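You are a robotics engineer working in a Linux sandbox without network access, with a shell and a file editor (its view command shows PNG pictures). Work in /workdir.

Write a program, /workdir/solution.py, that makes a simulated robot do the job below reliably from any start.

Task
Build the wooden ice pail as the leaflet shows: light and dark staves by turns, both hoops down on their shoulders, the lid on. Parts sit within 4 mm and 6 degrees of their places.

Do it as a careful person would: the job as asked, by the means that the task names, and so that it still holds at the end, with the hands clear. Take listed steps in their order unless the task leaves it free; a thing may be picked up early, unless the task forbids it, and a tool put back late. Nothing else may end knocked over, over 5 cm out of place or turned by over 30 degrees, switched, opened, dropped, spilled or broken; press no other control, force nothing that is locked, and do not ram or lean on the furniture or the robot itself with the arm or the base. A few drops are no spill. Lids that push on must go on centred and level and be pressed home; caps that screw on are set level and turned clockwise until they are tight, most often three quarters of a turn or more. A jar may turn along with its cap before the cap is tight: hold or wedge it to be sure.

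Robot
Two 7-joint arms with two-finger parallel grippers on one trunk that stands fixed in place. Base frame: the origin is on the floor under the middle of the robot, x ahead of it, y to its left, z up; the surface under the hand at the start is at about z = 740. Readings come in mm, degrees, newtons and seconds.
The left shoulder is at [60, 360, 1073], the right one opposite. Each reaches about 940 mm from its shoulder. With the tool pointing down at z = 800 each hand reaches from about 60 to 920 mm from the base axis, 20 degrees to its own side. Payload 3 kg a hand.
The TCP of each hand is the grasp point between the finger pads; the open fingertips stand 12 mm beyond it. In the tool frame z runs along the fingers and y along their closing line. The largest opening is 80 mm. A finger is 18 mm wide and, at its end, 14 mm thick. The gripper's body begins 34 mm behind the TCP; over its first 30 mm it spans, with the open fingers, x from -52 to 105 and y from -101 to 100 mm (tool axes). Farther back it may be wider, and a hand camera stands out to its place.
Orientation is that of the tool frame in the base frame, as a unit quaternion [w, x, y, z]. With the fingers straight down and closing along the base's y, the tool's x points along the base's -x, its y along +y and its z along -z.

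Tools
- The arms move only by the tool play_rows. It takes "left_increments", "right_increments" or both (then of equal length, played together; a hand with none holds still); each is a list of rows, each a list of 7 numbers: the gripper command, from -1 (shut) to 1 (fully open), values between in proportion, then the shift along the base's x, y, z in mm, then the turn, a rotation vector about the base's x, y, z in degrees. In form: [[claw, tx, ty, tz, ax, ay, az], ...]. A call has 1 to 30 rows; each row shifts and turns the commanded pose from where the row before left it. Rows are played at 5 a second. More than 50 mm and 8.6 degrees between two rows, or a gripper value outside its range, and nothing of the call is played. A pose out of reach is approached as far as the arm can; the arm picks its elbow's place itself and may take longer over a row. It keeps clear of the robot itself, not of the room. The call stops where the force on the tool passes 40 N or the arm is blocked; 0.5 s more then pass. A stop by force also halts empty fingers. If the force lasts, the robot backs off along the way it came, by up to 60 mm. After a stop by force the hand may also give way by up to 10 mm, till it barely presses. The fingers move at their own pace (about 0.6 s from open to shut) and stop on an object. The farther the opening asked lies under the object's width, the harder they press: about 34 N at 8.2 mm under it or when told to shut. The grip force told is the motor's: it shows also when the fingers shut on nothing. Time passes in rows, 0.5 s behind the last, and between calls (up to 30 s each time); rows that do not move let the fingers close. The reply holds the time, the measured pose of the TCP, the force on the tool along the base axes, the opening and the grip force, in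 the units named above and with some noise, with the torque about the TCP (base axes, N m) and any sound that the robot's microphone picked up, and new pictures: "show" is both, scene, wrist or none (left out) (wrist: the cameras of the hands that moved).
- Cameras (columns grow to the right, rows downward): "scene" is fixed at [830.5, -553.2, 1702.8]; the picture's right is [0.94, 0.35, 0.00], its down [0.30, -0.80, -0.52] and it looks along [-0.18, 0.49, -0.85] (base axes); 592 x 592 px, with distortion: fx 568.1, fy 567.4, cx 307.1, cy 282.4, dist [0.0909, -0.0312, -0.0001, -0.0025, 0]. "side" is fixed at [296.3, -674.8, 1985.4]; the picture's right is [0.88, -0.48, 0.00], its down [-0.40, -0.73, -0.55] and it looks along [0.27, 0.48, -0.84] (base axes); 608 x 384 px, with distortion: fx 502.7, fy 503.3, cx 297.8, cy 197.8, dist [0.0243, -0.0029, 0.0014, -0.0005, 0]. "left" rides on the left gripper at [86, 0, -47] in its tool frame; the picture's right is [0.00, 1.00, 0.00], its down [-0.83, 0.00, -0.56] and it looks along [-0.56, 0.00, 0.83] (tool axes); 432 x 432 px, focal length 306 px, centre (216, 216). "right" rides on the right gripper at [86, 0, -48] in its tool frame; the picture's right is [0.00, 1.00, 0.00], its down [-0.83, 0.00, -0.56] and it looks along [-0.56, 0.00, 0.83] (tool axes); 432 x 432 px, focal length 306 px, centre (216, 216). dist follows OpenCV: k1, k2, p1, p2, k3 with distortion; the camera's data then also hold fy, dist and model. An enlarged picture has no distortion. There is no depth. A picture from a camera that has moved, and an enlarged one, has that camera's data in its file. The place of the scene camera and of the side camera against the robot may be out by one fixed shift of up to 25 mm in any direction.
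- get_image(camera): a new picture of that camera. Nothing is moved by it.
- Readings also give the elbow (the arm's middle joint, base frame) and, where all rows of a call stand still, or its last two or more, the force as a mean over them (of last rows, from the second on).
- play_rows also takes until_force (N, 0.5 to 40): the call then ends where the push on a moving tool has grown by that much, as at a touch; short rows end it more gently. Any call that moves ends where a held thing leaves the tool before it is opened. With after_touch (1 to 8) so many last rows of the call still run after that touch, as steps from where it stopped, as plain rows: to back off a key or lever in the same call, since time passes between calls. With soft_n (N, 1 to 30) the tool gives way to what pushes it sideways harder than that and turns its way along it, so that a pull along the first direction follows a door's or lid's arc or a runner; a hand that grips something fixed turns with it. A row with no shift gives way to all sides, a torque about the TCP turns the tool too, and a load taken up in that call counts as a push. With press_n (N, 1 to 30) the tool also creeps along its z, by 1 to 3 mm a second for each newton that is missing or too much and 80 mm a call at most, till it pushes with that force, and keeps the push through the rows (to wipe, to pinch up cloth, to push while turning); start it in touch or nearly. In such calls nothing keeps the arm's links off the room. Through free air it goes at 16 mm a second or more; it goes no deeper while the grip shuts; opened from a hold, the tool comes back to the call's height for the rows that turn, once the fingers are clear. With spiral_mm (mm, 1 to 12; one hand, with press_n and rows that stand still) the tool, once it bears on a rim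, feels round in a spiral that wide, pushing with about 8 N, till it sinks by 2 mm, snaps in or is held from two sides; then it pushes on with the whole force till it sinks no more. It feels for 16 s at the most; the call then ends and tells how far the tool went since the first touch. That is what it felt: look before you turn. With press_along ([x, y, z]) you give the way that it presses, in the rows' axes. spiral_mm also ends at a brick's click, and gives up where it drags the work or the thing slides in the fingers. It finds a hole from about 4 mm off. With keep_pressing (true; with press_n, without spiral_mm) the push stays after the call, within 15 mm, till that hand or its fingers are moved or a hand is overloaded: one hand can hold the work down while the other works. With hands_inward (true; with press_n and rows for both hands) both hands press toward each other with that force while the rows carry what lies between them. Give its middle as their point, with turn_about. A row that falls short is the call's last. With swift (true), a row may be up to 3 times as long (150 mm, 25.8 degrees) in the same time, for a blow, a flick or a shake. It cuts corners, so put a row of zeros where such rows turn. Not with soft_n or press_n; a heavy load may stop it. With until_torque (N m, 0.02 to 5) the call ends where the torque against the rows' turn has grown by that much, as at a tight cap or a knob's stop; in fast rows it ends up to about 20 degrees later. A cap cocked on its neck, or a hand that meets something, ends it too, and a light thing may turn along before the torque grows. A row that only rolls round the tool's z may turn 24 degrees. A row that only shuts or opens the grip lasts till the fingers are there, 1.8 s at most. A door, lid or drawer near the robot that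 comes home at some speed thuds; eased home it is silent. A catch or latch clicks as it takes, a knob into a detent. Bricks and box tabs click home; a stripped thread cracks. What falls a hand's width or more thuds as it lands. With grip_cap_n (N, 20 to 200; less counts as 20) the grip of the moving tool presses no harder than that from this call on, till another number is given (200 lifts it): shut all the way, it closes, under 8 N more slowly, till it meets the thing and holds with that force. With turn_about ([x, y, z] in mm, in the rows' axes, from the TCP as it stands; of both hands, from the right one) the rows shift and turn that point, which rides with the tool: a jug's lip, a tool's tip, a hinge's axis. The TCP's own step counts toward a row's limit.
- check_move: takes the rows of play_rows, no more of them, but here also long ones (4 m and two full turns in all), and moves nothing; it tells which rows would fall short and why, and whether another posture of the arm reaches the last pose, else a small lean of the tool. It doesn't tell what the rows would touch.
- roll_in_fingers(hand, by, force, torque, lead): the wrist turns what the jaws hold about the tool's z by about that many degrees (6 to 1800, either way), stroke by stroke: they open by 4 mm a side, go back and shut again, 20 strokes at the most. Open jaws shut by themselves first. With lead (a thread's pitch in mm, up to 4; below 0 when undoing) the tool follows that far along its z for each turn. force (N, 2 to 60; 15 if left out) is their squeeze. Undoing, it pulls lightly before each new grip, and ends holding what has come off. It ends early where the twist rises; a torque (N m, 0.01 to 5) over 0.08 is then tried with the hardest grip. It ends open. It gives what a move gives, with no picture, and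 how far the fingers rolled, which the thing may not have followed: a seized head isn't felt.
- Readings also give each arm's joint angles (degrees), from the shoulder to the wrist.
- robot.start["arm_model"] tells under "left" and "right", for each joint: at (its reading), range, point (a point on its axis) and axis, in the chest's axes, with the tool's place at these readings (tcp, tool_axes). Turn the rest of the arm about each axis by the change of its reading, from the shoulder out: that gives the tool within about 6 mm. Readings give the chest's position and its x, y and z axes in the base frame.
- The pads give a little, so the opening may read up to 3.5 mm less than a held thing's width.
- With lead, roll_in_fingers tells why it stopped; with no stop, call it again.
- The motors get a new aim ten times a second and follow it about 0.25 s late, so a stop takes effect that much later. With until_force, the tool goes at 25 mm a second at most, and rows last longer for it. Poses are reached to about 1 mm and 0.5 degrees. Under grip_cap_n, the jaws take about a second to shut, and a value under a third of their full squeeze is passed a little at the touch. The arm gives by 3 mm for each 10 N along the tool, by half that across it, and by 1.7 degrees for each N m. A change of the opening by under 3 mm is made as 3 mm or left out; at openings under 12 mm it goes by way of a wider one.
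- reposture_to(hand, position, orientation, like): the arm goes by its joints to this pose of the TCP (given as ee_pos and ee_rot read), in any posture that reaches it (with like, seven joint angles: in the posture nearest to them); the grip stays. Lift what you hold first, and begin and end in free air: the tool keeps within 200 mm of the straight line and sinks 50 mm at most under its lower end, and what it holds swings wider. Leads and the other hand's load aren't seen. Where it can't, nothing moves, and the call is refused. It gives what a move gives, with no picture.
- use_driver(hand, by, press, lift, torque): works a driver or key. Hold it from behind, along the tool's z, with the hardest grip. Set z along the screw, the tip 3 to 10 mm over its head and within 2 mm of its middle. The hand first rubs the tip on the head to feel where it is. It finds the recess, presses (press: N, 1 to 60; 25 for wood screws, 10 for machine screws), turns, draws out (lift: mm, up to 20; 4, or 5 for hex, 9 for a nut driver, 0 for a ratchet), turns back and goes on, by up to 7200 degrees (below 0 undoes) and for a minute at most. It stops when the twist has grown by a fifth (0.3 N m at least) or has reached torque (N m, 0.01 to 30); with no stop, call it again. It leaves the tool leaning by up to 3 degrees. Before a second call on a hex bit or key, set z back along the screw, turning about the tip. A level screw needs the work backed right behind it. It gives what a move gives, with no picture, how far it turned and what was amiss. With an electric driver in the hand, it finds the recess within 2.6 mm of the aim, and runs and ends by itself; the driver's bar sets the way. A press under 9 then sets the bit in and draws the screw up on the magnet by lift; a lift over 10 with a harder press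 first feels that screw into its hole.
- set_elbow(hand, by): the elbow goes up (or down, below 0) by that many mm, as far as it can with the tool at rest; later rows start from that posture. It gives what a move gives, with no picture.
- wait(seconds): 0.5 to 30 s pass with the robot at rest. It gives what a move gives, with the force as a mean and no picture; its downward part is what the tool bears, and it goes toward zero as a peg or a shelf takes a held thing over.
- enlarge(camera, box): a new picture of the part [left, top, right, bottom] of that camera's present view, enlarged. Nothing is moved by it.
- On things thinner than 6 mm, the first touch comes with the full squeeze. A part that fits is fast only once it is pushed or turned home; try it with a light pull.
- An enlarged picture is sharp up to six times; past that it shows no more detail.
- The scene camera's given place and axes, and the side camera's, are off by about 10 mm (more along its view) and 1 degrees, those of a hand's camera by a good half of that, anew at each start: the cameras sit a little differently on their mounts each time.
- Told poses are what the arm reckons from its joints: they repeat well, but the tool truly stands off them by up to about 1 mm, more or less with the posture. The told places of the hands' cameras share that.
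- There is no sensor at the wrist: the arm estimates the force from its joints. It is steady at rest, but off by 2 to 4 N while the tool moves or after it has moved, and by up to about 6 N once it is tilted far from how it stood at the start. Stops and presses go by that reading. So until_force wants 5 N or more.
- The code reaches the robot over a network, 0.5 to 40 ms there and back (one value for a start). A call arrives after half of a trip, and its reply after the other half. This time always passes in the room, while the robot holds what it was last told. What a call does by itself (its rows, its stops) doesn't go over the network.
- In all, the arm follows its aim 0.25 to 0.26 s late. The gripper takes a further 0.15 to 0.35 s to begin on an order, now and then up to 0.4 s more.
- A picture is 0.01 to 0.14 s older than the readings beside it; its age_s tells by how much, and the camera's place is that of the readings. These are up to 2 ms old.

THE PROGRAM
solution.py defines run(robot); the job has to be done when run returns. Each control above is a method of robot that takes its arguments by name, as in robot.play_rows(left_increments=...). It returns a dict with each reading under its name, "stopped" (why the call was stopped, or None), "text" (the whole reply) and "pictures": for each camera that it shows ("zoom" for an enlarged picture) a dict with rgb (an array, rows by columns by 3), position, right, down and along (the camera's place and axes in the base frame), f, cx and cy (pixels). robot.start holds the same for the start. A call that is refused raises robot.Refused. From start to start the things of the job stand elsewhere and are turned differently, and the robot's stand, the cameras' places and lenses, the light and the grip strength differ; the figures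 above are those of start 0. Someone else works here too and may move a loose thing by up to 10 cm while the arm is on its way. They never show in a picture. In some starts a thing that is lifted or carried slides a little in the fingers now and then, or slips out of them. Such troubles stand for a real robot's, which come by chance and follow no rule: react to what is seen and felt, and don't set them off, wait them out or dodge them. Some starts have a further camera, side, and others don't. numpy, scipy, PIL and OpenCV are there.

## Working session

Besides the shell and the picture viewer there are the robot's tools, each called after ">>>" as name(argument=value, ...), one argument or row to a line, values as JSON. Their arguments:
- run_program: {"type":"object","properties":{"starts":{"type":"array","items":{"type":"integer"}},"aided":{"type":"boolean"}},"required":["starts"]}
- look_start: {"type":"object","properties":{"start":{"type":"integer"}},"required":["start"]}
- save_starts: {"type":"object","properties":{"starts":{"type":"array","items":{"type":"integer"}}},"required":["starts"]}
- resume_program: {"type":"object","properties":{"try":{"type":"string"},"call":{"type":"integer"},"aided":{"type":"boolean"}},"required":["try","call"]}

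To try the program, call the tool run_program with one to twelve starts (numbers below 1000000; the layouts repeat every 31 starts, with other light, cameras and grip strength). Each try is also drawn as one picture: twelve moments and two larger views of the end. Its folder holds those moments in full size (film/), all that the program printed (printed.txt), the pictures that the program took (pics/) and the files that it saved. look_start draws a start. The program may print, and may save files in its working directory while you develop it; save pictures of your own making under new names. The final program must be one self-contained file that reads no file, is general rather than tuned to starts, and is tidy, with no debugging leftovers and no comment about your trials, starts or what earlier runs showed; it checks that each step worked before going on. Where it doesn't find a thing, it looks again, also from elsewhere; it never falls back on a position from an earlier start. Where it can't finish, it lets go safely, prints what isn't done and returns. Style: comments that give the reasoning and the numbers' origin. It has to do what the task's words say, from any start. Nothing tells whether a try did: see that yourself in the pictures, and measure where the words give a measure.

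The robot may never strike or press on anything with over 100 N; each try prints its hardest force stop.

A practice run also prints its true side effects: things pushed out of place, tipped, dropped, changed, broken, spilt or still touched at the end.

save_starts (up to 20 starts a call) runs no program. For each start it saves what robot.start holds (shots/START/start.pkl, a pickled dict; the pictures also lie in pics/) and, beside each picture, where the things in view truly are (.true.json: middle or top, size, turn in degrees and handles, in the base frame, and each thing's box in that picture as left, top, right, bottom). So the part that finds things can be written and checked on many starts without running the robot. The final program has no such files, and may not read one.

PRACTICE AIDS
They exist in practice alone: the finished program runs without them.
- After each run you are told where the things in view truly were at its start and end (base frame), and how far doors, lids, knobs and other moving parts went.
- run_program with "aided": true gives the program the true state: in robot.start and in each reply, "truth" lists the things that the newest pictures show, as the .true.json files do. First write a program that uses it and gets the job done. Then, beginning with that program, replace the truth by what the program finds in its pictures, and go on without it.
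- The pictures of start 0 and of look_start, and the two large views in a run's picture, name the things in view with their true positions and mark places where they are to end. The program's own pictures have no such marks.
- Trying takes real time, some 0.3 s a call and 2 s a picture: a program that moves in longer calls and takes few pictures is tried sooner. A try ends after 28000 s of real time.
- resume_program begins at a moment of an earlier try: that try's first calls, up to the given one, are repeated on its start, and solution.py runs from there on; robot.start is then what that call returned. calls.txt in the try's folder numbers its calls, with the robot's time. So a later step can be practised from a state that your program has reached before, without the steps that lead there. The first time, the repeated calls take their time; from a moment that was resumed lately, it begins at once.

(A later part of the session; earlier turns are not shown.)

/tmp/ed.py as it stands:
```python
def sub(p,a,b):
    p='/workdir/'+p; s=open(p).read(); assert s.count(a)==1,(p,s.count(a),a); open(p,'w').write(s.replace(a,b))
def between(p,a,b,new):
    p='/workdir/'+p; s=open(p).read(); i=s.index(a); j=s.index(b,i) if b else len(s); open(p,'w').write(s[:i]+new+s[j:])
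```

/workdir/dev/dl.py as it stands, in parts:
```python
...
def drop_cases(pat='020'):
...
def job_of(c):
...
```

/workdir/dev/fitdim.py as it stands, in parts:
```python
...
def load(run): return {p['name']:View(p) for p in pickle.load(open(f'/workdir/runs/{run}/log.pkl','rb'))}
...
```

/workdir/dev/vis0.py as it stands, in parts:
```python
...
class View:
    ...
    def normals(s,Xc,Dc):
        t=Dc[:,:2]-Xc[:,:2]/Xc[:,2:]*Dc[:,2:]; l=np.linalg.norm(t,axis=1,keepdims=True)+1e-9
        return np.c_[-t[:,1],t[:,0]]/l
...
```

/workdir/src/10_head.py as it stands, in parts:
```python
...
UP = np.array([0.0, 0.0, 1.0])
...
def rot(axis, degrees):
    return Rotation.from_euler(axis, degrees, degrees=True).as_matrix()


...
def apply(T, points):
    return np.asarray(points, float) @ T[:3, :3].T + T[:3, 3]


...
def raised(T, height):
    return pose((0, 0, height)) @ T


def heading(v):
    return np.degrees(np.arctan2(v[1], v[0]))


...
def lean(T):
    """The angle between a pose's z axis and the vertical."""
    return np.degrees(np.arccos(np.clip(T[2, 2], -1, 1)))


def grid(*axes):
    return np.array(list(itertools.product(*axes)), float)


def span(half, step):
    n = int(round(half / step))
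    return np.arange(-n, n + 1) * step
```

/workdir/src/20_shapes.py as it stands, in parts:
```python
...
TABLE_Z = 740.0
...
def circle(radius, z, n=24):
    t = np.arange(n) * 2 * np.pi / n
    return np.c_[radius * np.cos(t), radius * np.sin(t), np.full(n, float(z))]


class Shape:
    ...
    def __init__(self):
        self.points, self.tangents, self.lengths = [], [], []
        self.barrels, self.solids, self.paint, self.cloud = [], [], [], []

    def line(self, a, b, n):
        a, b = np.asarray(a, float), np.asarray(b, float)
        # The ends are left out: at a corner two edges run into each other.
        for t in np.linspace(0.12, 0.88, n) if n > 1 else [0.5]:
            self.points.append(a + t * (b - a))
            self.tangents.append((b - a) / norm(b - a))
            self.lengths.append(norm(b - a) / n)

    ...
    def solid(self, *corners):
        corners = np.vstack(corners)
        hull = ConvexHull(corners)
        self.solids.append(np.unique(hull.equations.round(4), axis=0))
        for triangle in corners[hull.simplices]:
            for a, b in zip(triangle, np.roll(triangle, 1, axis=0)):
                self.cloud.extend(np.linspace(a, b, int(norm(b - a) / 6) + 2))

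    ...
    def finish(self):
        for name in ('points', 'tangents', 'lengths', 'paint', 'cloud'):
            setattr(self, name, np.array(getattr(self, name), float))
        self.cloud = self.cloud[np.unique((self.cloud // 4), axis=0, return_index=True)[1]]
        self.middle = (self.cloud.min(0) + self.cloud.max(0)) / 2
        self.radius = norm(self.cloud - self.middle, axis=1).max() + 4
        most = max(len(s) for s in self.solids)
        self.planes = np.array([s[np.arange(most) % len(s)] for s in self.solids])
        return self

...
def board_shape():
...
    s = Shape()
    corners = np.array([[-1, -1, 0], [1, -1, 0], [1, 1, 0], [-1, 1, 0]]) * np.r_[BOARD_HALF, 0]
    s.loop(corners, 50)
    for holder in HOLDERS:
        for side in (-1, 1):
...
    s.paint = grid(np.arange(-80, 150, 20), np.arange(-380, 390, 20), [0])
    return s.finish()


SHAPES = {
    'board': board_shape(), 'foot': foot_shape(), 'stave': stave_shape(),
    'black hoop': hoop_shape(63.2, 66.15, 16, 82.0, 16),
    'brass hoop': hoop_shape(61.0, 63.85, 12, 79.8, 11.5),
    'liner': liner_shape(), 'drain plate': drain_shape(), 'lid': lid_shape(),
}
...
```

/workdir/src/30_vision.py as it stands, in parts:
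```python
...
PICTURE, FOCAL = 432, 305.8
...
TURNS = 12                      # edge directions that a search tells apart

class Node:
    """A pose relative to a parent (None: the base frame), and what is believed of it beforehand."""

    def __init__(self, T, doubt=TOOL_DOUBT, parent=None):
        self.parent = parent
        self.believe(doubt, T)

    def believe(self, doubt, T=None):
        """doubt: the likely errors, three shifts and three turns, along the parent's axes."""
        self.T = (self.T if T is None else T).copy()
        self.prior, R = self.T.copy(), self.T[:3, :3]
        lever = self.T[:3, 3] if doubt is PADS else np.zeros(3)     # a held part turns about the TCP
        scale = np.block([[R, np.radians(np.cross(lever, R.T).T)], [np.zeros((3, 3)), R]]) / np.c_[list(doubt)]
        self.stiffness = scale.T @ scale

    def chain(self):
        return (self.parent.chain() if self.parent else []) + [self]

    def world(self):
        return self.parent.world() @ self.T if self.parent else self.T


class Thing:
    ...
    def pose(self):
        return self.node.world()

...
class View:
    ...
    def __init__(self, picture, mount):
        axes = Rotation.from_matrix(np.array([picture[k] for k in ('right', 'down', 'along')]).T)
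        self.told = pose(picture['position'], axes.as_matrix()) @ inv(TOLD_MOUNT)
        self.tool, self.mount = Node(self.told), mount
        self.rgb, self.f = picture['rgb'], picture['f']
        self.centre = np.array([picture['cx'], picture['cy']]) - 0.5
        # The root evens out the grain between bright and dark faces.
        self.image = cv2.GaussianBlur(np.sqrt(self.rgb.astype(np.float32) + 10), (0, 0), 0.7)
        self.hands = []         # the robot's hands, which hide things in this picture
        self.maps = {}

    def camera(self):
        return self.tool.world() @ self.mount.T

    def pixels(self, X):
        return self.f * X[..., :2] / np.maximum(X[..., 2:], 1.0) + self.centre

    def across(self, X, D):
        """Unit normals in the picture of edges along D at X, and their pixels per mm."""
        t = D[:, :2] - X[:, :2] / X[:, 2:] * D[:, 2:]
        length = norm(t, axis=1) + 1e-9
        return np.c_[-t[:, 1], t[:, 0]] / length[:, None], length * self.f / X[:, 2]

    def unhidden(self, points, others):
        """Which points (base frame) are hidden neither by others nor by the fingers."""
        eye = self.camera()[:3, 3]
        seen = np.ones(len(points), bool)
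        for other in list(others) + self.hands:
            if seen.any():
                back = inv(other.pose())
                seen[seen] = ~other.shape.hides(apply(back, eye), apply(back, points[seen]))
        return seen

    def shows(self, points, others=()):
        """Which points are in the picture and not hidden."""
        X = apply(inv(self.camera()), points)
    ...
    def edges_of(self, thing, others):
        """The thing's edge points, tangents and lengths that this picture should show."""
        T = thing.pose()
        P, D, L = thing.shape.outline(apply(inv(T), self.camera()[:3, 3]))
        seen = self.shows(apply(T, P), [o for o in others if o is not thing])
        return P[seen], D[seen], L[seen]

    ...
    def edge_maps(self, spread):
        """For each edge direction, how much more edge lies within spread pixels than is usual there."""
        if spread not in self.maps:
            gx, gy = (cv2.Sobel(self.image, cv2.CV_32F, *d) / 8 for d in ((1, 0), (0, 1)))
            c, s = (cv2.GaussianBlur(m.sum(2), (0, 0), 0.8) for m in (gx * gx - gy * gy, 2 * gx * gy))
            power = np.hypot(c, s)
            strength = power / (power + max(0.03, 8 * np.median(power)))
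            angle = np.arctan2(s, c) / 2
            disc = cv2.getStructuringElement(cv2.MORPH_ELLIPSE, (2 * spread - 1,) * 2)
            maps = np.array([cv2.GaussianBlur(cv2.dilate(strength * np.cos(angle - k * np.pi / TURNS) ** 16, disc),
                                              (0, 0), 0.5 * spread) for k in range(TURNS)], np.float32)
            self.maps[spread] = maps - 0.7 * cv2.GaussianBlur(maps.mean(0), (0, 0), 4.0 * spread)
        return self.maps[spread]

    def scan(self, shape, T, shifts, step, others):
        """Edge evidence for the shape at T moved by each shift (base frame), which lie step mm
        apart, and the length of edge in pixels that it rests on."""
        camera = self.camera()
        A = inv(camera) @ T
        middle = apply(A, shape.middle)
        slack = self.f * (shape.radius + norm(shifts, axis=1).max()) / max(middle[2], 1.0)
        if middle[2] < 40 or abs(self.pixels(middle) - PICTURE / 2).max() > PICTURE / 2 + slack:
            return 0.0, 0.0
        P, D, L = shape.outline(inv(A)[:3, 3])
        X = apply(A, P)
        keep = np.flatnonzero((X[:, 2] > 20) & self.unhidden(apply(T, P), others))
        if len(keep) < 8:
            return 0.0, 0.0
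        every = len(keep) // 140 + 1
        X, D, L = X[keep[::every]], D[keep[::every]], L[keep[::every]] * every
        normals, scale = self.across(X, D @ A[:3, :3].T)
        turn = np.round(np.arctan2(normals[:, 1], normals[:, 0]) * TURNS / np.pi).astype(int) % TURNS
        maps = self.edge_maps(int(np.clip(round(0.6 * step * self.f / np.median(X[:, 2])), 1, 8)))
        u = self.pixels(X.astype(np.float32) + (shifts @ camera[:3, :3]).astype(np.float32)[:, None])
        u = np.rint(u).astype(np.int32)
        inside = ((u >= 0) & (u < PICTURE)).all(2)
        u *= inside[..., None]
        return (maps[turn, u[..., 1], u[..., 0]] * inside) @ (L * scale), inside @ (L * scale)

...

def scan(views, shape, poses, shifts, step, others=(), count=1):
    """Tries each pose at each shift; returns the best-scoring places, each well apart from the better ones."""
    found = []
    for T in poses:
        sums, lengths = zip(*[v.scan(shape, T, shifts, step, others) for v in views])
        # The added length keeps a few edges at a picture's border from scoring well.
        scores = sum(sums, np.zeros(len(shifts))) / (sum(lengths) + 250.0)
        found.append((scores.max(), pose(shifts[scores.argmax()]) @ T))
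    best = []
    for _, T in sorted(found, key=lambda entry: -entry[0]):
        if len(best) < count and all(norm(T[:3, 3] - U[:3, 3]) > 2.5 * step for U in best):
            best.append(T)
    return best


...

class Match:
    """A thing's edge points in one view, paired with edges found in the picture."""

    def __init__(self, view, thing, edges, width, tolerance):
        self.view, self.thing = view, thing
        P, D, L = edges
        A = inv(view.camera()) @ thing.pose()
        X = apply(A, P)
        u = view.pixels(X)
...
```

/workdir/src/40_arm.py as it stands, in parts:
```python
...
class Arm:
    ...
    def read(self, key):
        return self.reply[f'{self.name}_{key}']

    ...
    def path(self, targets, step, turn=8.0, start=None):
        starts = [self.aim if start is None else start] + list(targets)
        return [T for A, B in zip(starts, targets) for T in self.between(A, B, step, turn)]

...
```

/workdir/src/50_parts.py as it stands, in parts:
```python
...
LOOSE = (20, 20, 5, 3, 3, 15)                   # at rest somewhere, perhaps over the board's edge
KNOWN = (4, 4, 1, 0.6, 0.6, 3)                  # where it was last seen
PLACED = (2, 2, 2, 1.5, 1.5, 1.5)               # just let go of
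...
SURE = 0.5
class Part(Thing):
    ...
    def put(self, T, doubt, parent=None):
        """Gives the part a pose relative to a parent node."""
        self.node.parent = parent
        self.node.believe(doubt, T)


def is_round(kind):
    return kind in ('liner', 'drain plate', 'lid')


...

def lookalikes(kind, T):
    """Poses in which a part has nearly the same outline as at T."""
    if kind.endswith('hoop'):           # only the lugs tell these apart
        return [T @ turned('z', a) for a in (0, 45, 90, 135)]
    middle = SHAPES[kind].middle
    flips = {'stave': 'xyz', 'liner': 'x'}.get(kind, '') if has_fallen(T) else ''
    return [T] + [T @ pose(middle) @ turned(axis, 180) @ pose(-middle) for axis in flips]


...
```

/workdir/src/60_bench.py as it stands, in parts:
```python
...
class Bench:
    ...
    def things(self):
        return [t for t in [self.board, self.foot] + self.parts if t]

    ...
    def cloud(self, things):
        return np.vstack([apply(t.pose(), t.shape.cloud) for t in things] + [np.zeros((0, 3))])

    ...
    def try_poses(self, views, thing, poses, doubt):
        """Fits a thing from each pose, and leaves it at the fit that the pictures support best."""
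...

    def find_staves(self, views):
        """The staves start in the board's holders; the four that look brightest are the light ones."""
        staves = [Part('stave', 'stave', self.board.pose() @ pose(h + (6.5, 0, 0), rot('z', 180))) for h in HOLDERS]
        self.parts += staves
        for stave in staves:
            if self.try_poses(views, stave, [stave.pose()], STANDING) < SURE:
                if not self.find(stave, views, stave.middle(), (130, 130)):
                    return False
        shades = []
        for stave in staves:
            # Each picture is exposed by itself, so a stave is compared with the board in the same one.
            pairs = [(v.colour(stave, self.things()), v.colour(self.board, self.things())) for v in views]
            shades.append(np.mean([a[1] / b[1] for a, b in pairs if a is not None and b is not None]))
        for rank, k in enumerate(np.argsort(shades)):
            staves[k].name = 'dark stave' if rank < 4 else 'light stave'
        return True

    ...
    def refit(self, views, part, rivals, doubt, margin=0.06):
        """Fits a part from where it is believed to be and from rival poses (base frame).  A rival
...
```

```bash
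cd /workdir && python - <<'E'
import sys; sys.path.insert(0,'/tmp')
from ed import *
# --- vision: masks, generic search
sub('src/30_vision.py','''        self.maps = {}

''','''        self.maps, self.heed = {}, np.ones((TURNS, PICTURE, PICTURE), np.uint8)

''')
sub('src/30_vision.py','''        return np.c_[-t[:, 1], t[:, 0]] / length[:, None], length * self.f / X[:, 2]
''','''        return np.c_[-t[:, 1], t[:, 0]] / length[:, None], length * self.f / X[:, 2]

    def overlook(self, things):
        """Keeps the edges of these things out of later scans, so that only new ones stand out."""
        self.maps, self.heed = {}, np.ones_like(self.heed)
        for thing in things:
            P, D, L = self.edges_of(thing, things)
            A = inv(self.camera()) @ thing.pose()
            X, D = apply(A, P), D @ A[:3, :3].T
            ends = [np.rint(self.pixels(X + side * L[:, None] * D)).astype(int).tolist() for side in (-0.7, 0.7)]
            for a, b, turn in zip(*ends, turn_of(self.across(X, D)[0])):
                for k in range(turn - 2, turn + 3):
                    cv2.line(self.heed[k % TURNS], a, b, 0, 4)
''')
sub('src/30_vision.py','''class Node:
''','''def turn_of(normals):
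    return np.round(np.arctan2(normals[:, 1], normals[:, 0]) * TURNS / np.pi).astype(int) % TURNS


class Node:
''')
sub('src/30_vision.py','''        turn = np.round(np.arctan2(normals[:, 1], normals[:, 0]) * TURNS / np.pi).astype(int) % TURNS
''','')
sub('src/30_vision.py','(maps[turn, u[..., 1]','(maps[turn_of(normals), u[..., 1]')
sub('src/30_vision.py','''            maps = np.array([cv2.GaussianBlur(cv2.dilate(strength * np.cos(angle - k * np.pi / TURNS) ** 16, disc),
                                              (0, 0), 0.5 * spread) for k in range(TURNS)], np.float32)
''','''            maps = [self.heed[k] * strength * np.cos(angle - k * np.pi / TURNS) ** 16 for k in range(TURNS)]
            maps = np.array([cv2.GaussianBlur(cv2.dilate(m, disc), (0, 0), 0.5 * spread) for m in maps], np.float32)
''')
between('src/30_vision.py','def scan(views, shape','class Match:','''def scan(views, shape, poses, shifts, step, others=(), count=1, ground=None):
    """Tries each pose at each shift; returns the best-scoring places, each well apart from the better
    ones.  With a Ground, each place is first lowered onto it, and left out if it couldn't stay there."""
    found = []
    for T in poses:
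        moves = shifts
        if ground:
            T, moves = ground.rest(shape, T, shifts)
        if len(moves):
            sums, lengths = zip(*[v.scan(shape, T, moves, step, others) for v in views])
            # The added length keeps a few edges at a picture's border from scoring well.
            scores = sum(sums, np.zeros(len(moves))) / (sum(lengths) + 250.0)
            found.append((scores.max(), pose(moves[scores.argmax()]) @ T))
    best = []
    for _, T in sorted(found, key=lambda entry: -entry[0]):
        if len(best) < count and all(norm(T[:3, 3] - U[:3, 3]) > 2.5 * step for U in best):
            best.append(T)
    return best


def search(views, shape, poses, half, step, others=(), count=1, ground=None):
    """Scans over the table, up to half (x, y) from each pose."""
    # What shows of a shape changes with its place, so a wide area is taken tile by tile.
    tiles = np.ceil(np.array(half) / 65.0).astype(int)
    reach = np.array(half) / tiles
    middles = grid(*[(2 * np.arange(n) - n + 1) * r for n, r in zip(tiles, reach)], [0])
    return scan(views, shape, [pose(m) @ T for m in middles for T in poses],
                grid(span(reach[0], step), span(reach[1], step), [0]), step, others, count, ground)


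''')
sub('src/50_parts.py','''def lookalikes(kind, T):''','''def attitudes(kind, point):
    """Poses, about 11 degrees apart and with the middle at a point, in which a dropped part may lie."""
    # A stave's and a hoop's other attitudes are lookalikes of these.
    for tip in np.arange(0, {'stave': 91, 'black hoop': 46, 'brass hoop': 46}.get(kind, 181), 11.25):
        if kind == 'stave':         # unless nearly upright, it lies on a face, not on a bevelled side
            spins = np.arange(0, 360, 15) if tip < 20 else (-25, 0, 25) if tip < 90 else (-25, 0, 25, 180)
        else:
            spins = [0] if is_round(kind) else np.arange(0, 45, 7.5)
        turns = np.linspace(0, 360, 1 + int(35 * np.sin(np.radians(tip))), endpoint=False)
        for turn, spin in itertools.product(turns, spins):
            yield pose(point, rot('z', turn) @ rot('y', -tip) @ rot('z', spin)) @ pose(-SHAPES[kind].middle)


class Ground:
    """A map of the heights of the table and the things on it."""
    CELL, CORNER, SIZE = 2.0, np.array([200.0, -900.0]), (550, 900)

    def __init__(self, things):
        self.height = np.full(self.SIZE, TABLE_Z, np.float32)
        for thing in things:
            for corners in thing.shape.corners:
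                corners = apply(thing.pose(), corners)
                top = np.zeros(self.SIZE, np.float32)
                cv2.fillConvexPoly(top, cv2.convexHull(self.cells(corners)[:, ::-1]), corners[:, 2].max())
                self.height = np.maximum(self.height, top)
        # Places are tried 6 mm apart, so a thing's outline counts as 2 mm smaller where
        # it is in the way, and as 6 mm larger where it holds something up.
        self.firm, self.near = cv2.erode(self.height, np.ones((3, 3))), cv2.dilate(self.height, np.ones((7, 7)))

    def cells(self, points):
        return np.clip(np.rint((points[..., :2] - self.CORNER) / self.CELL), 0, np.array(self.SIZE) - 1).astype(np.int32)

    def rest(self, shape, T, shifts):
        """Lowers a shape from each shift of T; returns a pose, and the shifts of it at which the shape stays."""
        points, middle = apply(T, shape.sparse), apply(T, shape.middle)
        i, j = self.cells(points + shifts[:, None]).transpose(2, 0, 1)
        rise = (self.firm[i, j] - points[:, 2]).max(1)
        # An attitude that is 5 degrees off leaves up to 9 mm under what really touches.
        touches = points[:, 2] + rise[:, None] < self.near[i, j] + 9
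        sides = (points - middle) @ (circle(1, 0, 8) @ rot('z', heading(T[:3, 2])).T).T > -4
        stays = (touches @ sides).all(1)
        if not stays.any():
            return T, []
        lift = np.median(rise[stays])
        return raised(T, lift), (shifts + (rise[:, None] - lift) * UP)[stays]


def lookalikes(kind, T):''')
sub('src/20_shapes.py','''        self.barrels, self.solids, self.paint, self.cloud = [], [], [], []
''','''        self.barrels, self.solids, self.corners, self.paint, self.cloud = [], [], [], [], []
''')
sub('src/20_shapes.py','''        hull = ConvexHull(corners)
''','''        hull = ConvexHull(corners)
        self.corners.append(corners)
''')
sub('src/20_shapes.py','''        self.cloud = self.cloud[np.unique((self.cloud // 4), axis=0, return_index=True)[1]]
''','''        self.cloud, self.sparse = (self.cloud[np.unique(self.cloud // cell, axis=0, return_index=True)[1]]
                                   for cell in (4, 14))
''')
sub('src/20_shapes.py','''    s.paint = grid(np.arange(-80, 150, 20)''','''    s.corners.append(corners)
    s.paint = grid(np.arange(-80, 150, 20)''')
sub('src/50_parts.py','''KNOWN = (4''','''ANYHOW = (10, 10, 10, 10, 10, 10)               # dropped
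KNOWN = (4''')
sub('src/60_bench.py','''    def find_staves(self''','''    def find_dropped(self, part, views, centre, half):
        """Searches an area of the table for a part that may lie anyhow and on anything; True if it is surely found."""
        others, before = [t for t in self.things() if t is not part], part.pose()
        for view in views:
            view.overlook(others)
        poses = search(views, part.shape, list(attitudes(part.kind, centre)), half, 6, (), 8, Ground(others))
        for view in views:
            view.overlook([])
        if self.try_poses(views, part, [U for T in poses for U in lookalikes(part.kind, T)], ANYHOW) > SURE + 0.06:
            return True
        part.put(before, LOOSE)
        return False

    def find_staves(self''')
E
cat > dev/t7.py <<'E'
exec(open('/workdir/dev/dl.py').read().split("if __name__")[0])
_sup=support; SUP=[]
def support(*a,**k):
    r=_sup(*a,**k); SUP.append(round(float(r),2)); return r
cs=drop_cases(); res={}
print({k:len(v.sparse) for k,v in SHAPES.items()},len(list(attitudes('stave',np.zeros(3)))))
for i in [int(a) for a in sys.argv[2:]] or range(int(sys.argv[1]),len(cs),2):
    c=cs[i]; s,views,part=job_of(c); t=time.time()
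    # earlier drops that were left lying are known from their own results
    for j in range(i):
        f=f'/tmp/found{j}.pkl'
        if cs[j]['run']==c['run'] and os.path.exists(f):
            p=Part('old','stave',pickle.load(open(f,'rb'))); s.parts.append(p); s.refit(views,p,[],ANYHOW)
    SUP.clear()
    ok=s.find_dropped(part,views,np.r_[part.middle()[:2],800],(130,130))
    err=[round(norm(part.middle()-t['centre']),1) for t in c['fresh']]
    if ok: pickle.dump(part.pose(),open(f'/tmp/found{i}.pkl','wb'))
    best=np.array(SUP); 
    print(i,ok,'err',err,'lean %.0f'%lean(part.pose()),[t['tilt'] for t in c['fresh']],'at',int(best.argmax()),sorted(SUP)[::-1][:6],'%.0fs'%(time.time()-t),flush=True)
E
rm -f /tmp/found*; python dev/t7.py 0 0 1 2 3 4
```

```text
{'board': 87, 'foot': 206, 'stave': 30, 'black hoop': 80, 'brass hoop': 40, 'liner': 248, 'drain plate': 76, 'lid': 128} 807
0 True err [np.float64(1.3)] lean 0 [0] at 0 [0.86, 0.86, 0.39, 0.37, 0.36, 0.34] 35s
1 True err [np.float64(1.7)] lean 114 [114] at 2 [0.84, 0.73, 0.69, 0.67, 0.67, 0.55] 41s
2 True err [np.float64(1.4)] lean 90 [90] at 0 [0.81, 0.81, 0.79, 0.6, 0.6, 0.6] 29s
3 False err [np.float64(29.3)] lean 0 [6] at 14 [0.53, 0.53, 0.49, 0.49, 0.48, 0.48] 40s
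4 True err [np.float64(0.9)] lean 97 [98] at 6 [0.8, 0.8, 0.79, 0.54, 0.53, 0.51] 29s
```

```bash
cd /workdir && wc -l src/*.py && cat src/10_head.py src/20_shapes.py
```

```text
   92 src/10_head.py
  277 src/20_shapes.py
  292 src/30_vision.py
  198 src/40_arm.py
  192 src/50_parts.py
  337 src/60_bench.py
  162 src/65_plan.py
  275 src/70_job.py
 1825 total
"""Builds the wooden ice pail in the leaflet's order.

  1 foot   2 four light staves   3 four dark staves   4 black hoop
  5 brass hoop   6 steel liner   7 drain plate   8 lid

The fits are a few tenths of a millimetre wide, finer than the told camera
places and the arms' own reckoning.  So every part is an edge model that is
fitted to the hand cameras' pictures, and a held part is lined up against the
pail in pictures that show both at once: what is wrong with a camera's place
is then wrong for both alike and drops out.

Lengths are in mm, angles in degrees, poses are 4 x 4 matrices.
"""
import itertools
from collections import defaultdict, namedtuple

import cv2
import numpy as np
from numpy.linalg import inv, norm
from scipy.linalg import block_diag
from scipy.spatial import ConvexHull, KDTree
from scipy.spatial.transform import Rotation


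class Setback(Exception):
    """A try at a step did not work out; the text says why."""


# ---------------------------------------------------------------- geometry

UP = np.array([0.0, 0.0, 1.0])


def pose(p=(0, 0, 0), R=None):
    T = np.eye(4)
    T[:3, 3] = p
    if R is not None:
        T[:3, :3] = R
    return T


def rot(axis, degrees):
    return Rotation.from_euler(axis, degrees, degrees=True).as_matrix()


def turned(axis, degrees):
    return pose(R=rot(axis, degrees))


def apply(T, points):
    return np.asarray(points, float) @ T[:3, :3].T + T[:3, 3]


def from_vector(d):
    """The pose of a shift d[:3] and a rotation vector d[3:]."""
    return pose(d[:3], Rotation.from_rotvec(d[3:], degrees=True).as_matrix())


def to_vector(T):
    return np.r_[T[:3, 3], Rotation.from_matrix(T[:3, :3]).as_rotvec(degrees=True)]


def raised(T, height):
    return pose((0, 0, height)) @ T


def heading(v):
    return np.degrees(np.arctan2(v[1], v[0]))


def direction(degrees):
    return rot('z', degrees)[:, 0]


def wrap(angle, period=360.0):
    return (angle + period / 2) % period - period / 2


def lean(T):
    """The angle between a pose's z axis and the vertical."""
    return np.degrees(np.arccos(np.clip(T[2, 2], -1, 1)))


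def grid(*axes):
    return np.array(list(itertools.product(*axes)), float)


def span(half, step):
    n = int(round(half / step))
    return np.arange(-n, n + 1) * step


# ------------------------------------------------------------------ shapes
# Sizes were measured by triangulation in enlarged pictures of the parts.

TABLE_Z = 740.0
BOARD_Z = 749.0                 # the work board is 9 mm thick
TAN_22 = np.tan(np.pi / 8)      # an octagon's half side per mm of apothem

FOOT_TOP = 30.0                 # rim and middle of the foot are equally high
GROOVE_FLOOR = 10.0
STAVE_APOTHEM = 52.0            # inner face of a 13 mm stave, centred in the 51.7 to 65.35 groove
STAVE_HEIGHT = 110.0
LOWER_SHOULDER, UPPER_SHOULDER = 44.0, 87.0     # above a stave's lower end
PAIL_TOP = GROOVE_FLOOR + STAVE_HEIGHT
LINER_HEIGHT, LINER_FLOOR = 104.0, 4.0
LID_PLUG = 7.0                  # the part of the lid that sinks into the liner


def octagon(apothem, z):
    """Corners of an octagon whose sides face 0, 45, 90 ... degrees."""
    t = np.radians(45.0 * np.arange(8) - 22.5)
    r = apothem / np.cos(np.pi / 8)
    return np.c_[r * np.cos(t), r * np.sin(t), np.full(8, float(z))]


def circle(radius, z, n=24):
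    t = np.arange(n) * 2 * np.pi / n
    return np.c_[radius * np.cos(t), radius * np.sin(t), np.full(n, float(z))]


class Shape:
    """A rigid thing: points on its edges, convex solids that hide what is
    behind them, and points on its faces where its colour can be read."""

    def __init__(self):
        self.points, self.tangents, self.lengths = [], [], []
        self.barrels, self.solids, self.corners, self.paint, self.cloud = [], [], [], [], []

    def line(self, a, b, n):
        a, b = np.asarray(a, float), np.asarray(b, float)
        # The ends are left out: at a corner two edges run into each other.
        for t in np.linspace(0.12, 0.88, n) if n > 1 else [0.5]:
            self.points.append(a + t * (b - a))
            self.tangents.append((b - a) / norm(b - a))
            self.lengths.append(norm(b - a) / n)

    def loop(self, corners, n):
        for a, b in zip(corners, np.roll(corners, -1, axis=0)):
            self.line(a, b, n)

    def ring(self, radius, z, n):
        for p in circle(radius, z, n):
            self.points.append(p)
            self.tangents.append(np.array([-p[1], p[0], 0]) / radius)
            self.lengths.append(2 * np.pi * radius / n)

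    def solid(self, *corners):
        corners = np.vstack(corners)
        hull = ConvexHull(corners)
        self.corners.append(corners)
        self.solids.append(np.unique(hull.equations.round(4), axis=0))
        for triangle in corners[hull.simplices]:
            for a, b in zip(triangle, np.roll(triangle, 1, axis=0)):
                self.cloud.extend(np.linspace(a, b, int(norm(b - a) / 6) + 2))

    def wall(self, *rings):
        """A hollow ring, as one convex solid a side."""
        n = len(rings[0])
        for k in range(n):
            self.solid(*[r[[k, (k + 1) % n]] for r in rings])

    def finish(self):
        for name in ('points', 'tangents', 'lengths', 'paint', 'cloud'):
            setattr(self, name, np.array(getattr(self, name), float))
        self.cloud, self.sparse = (self.cloud[np.unique(self.cloud // cell, axis=0, return_index=True)[1]]
                                   for cell in (4, 14))
        self.middle = (self.cloud.min(0) + self.cloud.max(0)) / 2
        self.radius = norm(self.cloud - self.middle, axis=1).max() + 4
        most = max(len(s) for s in self.solids)
        self.planes = np.array([s[np.arange(most) % len(s)] for s in self.solids])
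        return self

    def hides(self, eye, points):
        """Which points lie behind or in this shape (all in its own frame)."""
        rays = eye - points
        t = np.clip(((self.middle - points) * rays).sum(1) / (rays * rays).sum(1), 0, 1)
        near = norm(points + t[:, None] * rays - self.middle, axis=1) < self.radius
        hidden = np.zeros(len(points), bool)
        if near.any():
            normals = self.planes[..., :3]
            # The solids are shrunk by 0.12 mm so that they don't hide their own edges.
            a = np.einsum('nd,skd->nsk', points[near], normals) + self.planes[..., 3] + 0.12
            b = np.einsum('nd,skd->nsk', rays[near], normals)
            cut = -a / np.where(abs(b) < 1e-9, 1e-9, b)
            enter = np.where(b <= -1e-9, cut, 0).max(2)
            leave = np.where(b > -1e-9, cut, 1).min(2)
            hidden[near] = (enter < leave).any(1)
        return hidden

    def outline(self, eye):
        """Points, tangents and lengths of the edges that can be seen from eye."""
        P, D, L = [self.points], [self.tangents], [self.lengths]
        for radius, low, high in self.barrels:      # a round side's outline moves with the eye
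            if norm(eye[:2]) > radius + 1:
                swing = np.degrees(np.arccos(radius / norm(eye[:2])))
                n = max(2, int((high - low) / 6))
                for side in (-swing, swing):
                    foot = radius * direction(heading(eye) + side)
                    P.append(foot + np.linspace(low + 2, high - 2, n)[:, None] * UP)
                    D.append(np.tile(UP, (n, 1)))
                    L.append(np.full(n, (high - low) / n))
        P, D, L = np.vstack(P), np.vstack(D), np.concatenate(L)
        seen = ~self.hides(eye, P)
        return P[seen], D[seen], L[seen]


def foot_shape():
    """Origin under its middle."""
    s = Shape()
    for apothem, z, n in ((69.15, 30, 8), (66.85, 30, 6), (65.35, 28.3, 6), (49.7, 30, 7),
                          (51.7, 28, 6), (69.15, 10, 6), (69.15, 2, 6)):
        s.loop(octagon(apothem, z), n)
    s.solid(octagon(69.15, 0), octagon(69.15, GROOVE_FLOOR))
    s.solid(octagon(51.7, 0), octagon(51.7, 28), octagon(49.7, 30))
    s.wall(octagon(69.15, 0), octagon(69.15, 30), octagon(66.85, 30),
           octagon(65.35, 28.3), octagon(65.35, 0))
    s.paint = circle(30, 30)
    return s.finish()


def stave_shape():
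    """Origin at the lower middle of the flat inner face, x towards the stepped outer face."""
    def section(thick, z):
        inner, outer = 21.18, 21.18 + thick * TAN_22
        return np.array([[0, -inner, z], [thick, -outer, z], [thick, outer, z], [0, inner, z]])

    s = Shape()
    for thick, low, high, n in ((13.05, 1.2, LOWER_SHOULDER, 8), (10.55, LOWER_SHOULDER, UPPER_SHOULDER, 8),
                                (8.1, UPPER_SHOULDER, 107.05, 4)):
        a, b = section(thick, low), section(thick, high)
        s.solid(a, b)
        for k in range(4):
            s.line(a[k], b[k], n)
        s.line(a[1], a[2], 7)
        s.line(b[1], b[2], 7)
        # The grain changes at each step; seen edge on, these short lines are all that fixes a stave's lean.
        s.line(a[0], a[1], 6)
        s.line(a[3], a[2], 6)
        s.paint += [[x, y, (low + high) / 2 + dz] for x in (0, thick) for y in (-12, 0, 12) for dz in (-5, 5)]
    end, top = section(13.05, 1.2), section(6.05, STAVE_HEIGHT)
    s.solid(section(8.1, 107.05), top)
    s.line(end[0], end[3], 7)
    for edge, n in (([0, 1], 4), ([2, 3], 4), ([0, 3], 8), ([1, 2], 8)):
        s.line(*top[edge], n)
    return s.finish()


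def hoop_shape(inner, outer, height, lug_end, lug_height):
    """Origin under its middle, the two lugs along x; their flats are 14 mm wide."""
    s = Shape()
    rings = [octagon(a, z) for a in (inner, outer) for z in (0.3, height)]
    for corners in rings:
        s.loop(corners, 7)
    s.wall(*rings)
    for side in (-1, 1):
        low, high = (np.array([[side * outer, -7, z], [side * lug_end, -7, z],
                               [side * lug_end, 7, z], [side * outer, 7, z]]) for z in (0.3, lug_height))
        s.solid(low, high)
        for k in range(3):
            s.line(low[k], low[k + 1], 3)
            s.line(high[k], high[k + 1], 3)
        for k in (1, 2):
            s.line(low[k], high[k], 2)
    s.paint = [p for a in (inner, outer) for p in circle(a, height / 2, 8)]
    s.outer = outer
    return s.finish()


def liner_shape():
    s = Shape()
    for radius, z in ((50.5, LINER_HEIGHT), (46.5, LINER_HEIGHT), (50.5, 0.5)):
        s.ring(radius, z, 56)
    s.barrels = [(50.5, 0, LINER_HEIGHT)]
    s.wall(*[circle(r, z) for r in (47.0, 50.5) for z in (0, LINER_HEIGHT)])
    s.solid(circle(50.5, 0), circle(50.5, LINER_FLOOR))
    s.paint = np.vstack([circle(50.5, z) for z in (30, 70)])
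    return s.finish()


def drain_shape():
    """A 91 mm plate on a ring, with a post whose knob is 16 mm thick."""
    s = Shape()
    for radius, z, n in ((45.65, 11.8, 64), (8, 68, 14), (8, 86, 14), (6.1, 88.2, 12)):
        s.ring(radius, z, n)
    s.barrels = [(5, 12, 68), (8, 68, 86)]
    s.solid(circle(40, 0), circle(40, 9))
    s.solid(circle(45.6, 9), circle(45.6, 11.8))
    s.solid(circle(5, 11.8, 12), circle(5, 68, 12))
    s.solid(circle(8, 68, 12), circle(8, 86, 12), circle(6.1, 88.2, 12))
    s.paint = np.vstack([circle(13, 11.8, 8), circle(42, 11.8)])
    return s.finish()


def lid_shape():
    """A 108 mm disc over its plug, with a knob 26 mm thick."""
    s = Shape()
    for radius, z, n in ((53.9, LID_PLUG, 56), (53.9, 14.1, 56), (49.9, 18.2, 56),
                         (13, 29.2, 18), (13, 40.1, 18), (10, 43.1, 16)):
        s.ring(radius, z, n)
    s.barrels = [(13, 29, 40)]
    s.solid(circle(45.5, 0), circle(45.5, LID_PLUG))
    s.solid(circle(53.9, LID_PLUG), circle(53.9, 14.1), circle(49.9, 18.2))
    s.solid(circle(7, 18, 12), circle(7, 29.2, 12))
    s.solid(circle(13, 29.2, 16), circle(13, 40.1, 16), circle(10, 43.1, 16))
    s.paint = circle(35, 18.2)
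    return s.finish()


BOARD_HALF = np.array([160.0, 400.0])
# Middles of the eight holders on the board, whose x points away from the robot.
HOLDERS = np.array([(-115.5, side * (105.0 + 83 * k), 0) for side in (1, -1) for k in range(4)])
RAIL_HEIGHT = 12.0


def board_shape():
    """Origin in the middle of its top; each holder is a pair of rails."""
    s = Shape()
    corners = np.array([[-1, -1, 0], [1, -1, 0], [1, 1, 0], [-1, 1, 0]]) * np.r_[BOARD_HALF, 0]
    s.loop(corners, 50)
    for holder in HOLDERS:
        for side in (-1, 1):
            s.solid(holder + grid((7 * side, 13 * side), (-20, 20), (0, RAIL_HEIGHT)))
    s.corners.append(corners)
    s.paint = grid(np.arange(-80, 150, 20), np.arange(-380, 390, 20), [0])
    return s.finish()


SHAPES = {
    'board': board_shape(), 'foot': foot_shape(), 'stave': stave_shape(),
    'black hoop': hoop_shape(63.2, 66.15, 16, 82.0, 16),
    'brass hoop': hoop_shape(61.0, 63.85, 12, 79.8, 11.5),
    'liner': liner_shape(), 'drain plate': drain_shape(), 'lid': lid_shape(),
}


def finger_boxes(opening):
    """Low and high corners, in the tool frame, of both pads and both fingers above them."""
    gap = opening / 2
    boxes = []
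    for side in (-1, 1):
        for x, ys, zs in ((9.5, (0, 14.5), (-7, 12)), (11, (8, 27), (-34, -7))):
            y = sorted(side * (gap + v) for v in ys)
            boxes.append([(-x, y[0], zs[0]), (x, y[1], zs[1])])
    return np.array(boxes, float)


# The rest of the hand as seen by the other hand's camera, within the told outer bounds.
BODY_BOXES = np.array([
    [(-21, -102, -100), (21, 102, -34)],        # palm
    [(-52, -19, -90), (-20, 19, -49)],          # the box on its back
    [(68, -20, -90), (110, 20, -38)],           # camera
    [(20, -12, -100), (70, 12, -62)],           # its bracket
    [(-88, -88, -260), (88, 88, -98)],          # wrist, whichever way it is turned
], float)


def corners_of(boxes):
    return np.vstack([grid(*zip(*box)) for box in boxes])


def hand_shape(boxes):
    s = Shape()
    for low, high in boxes:
        # 1 mm larger all round, so that a finger's own edges aren't taken for a part's.
        s.solid(grid(*zip(low - 1, high + 1)))
    return s.finish()
```

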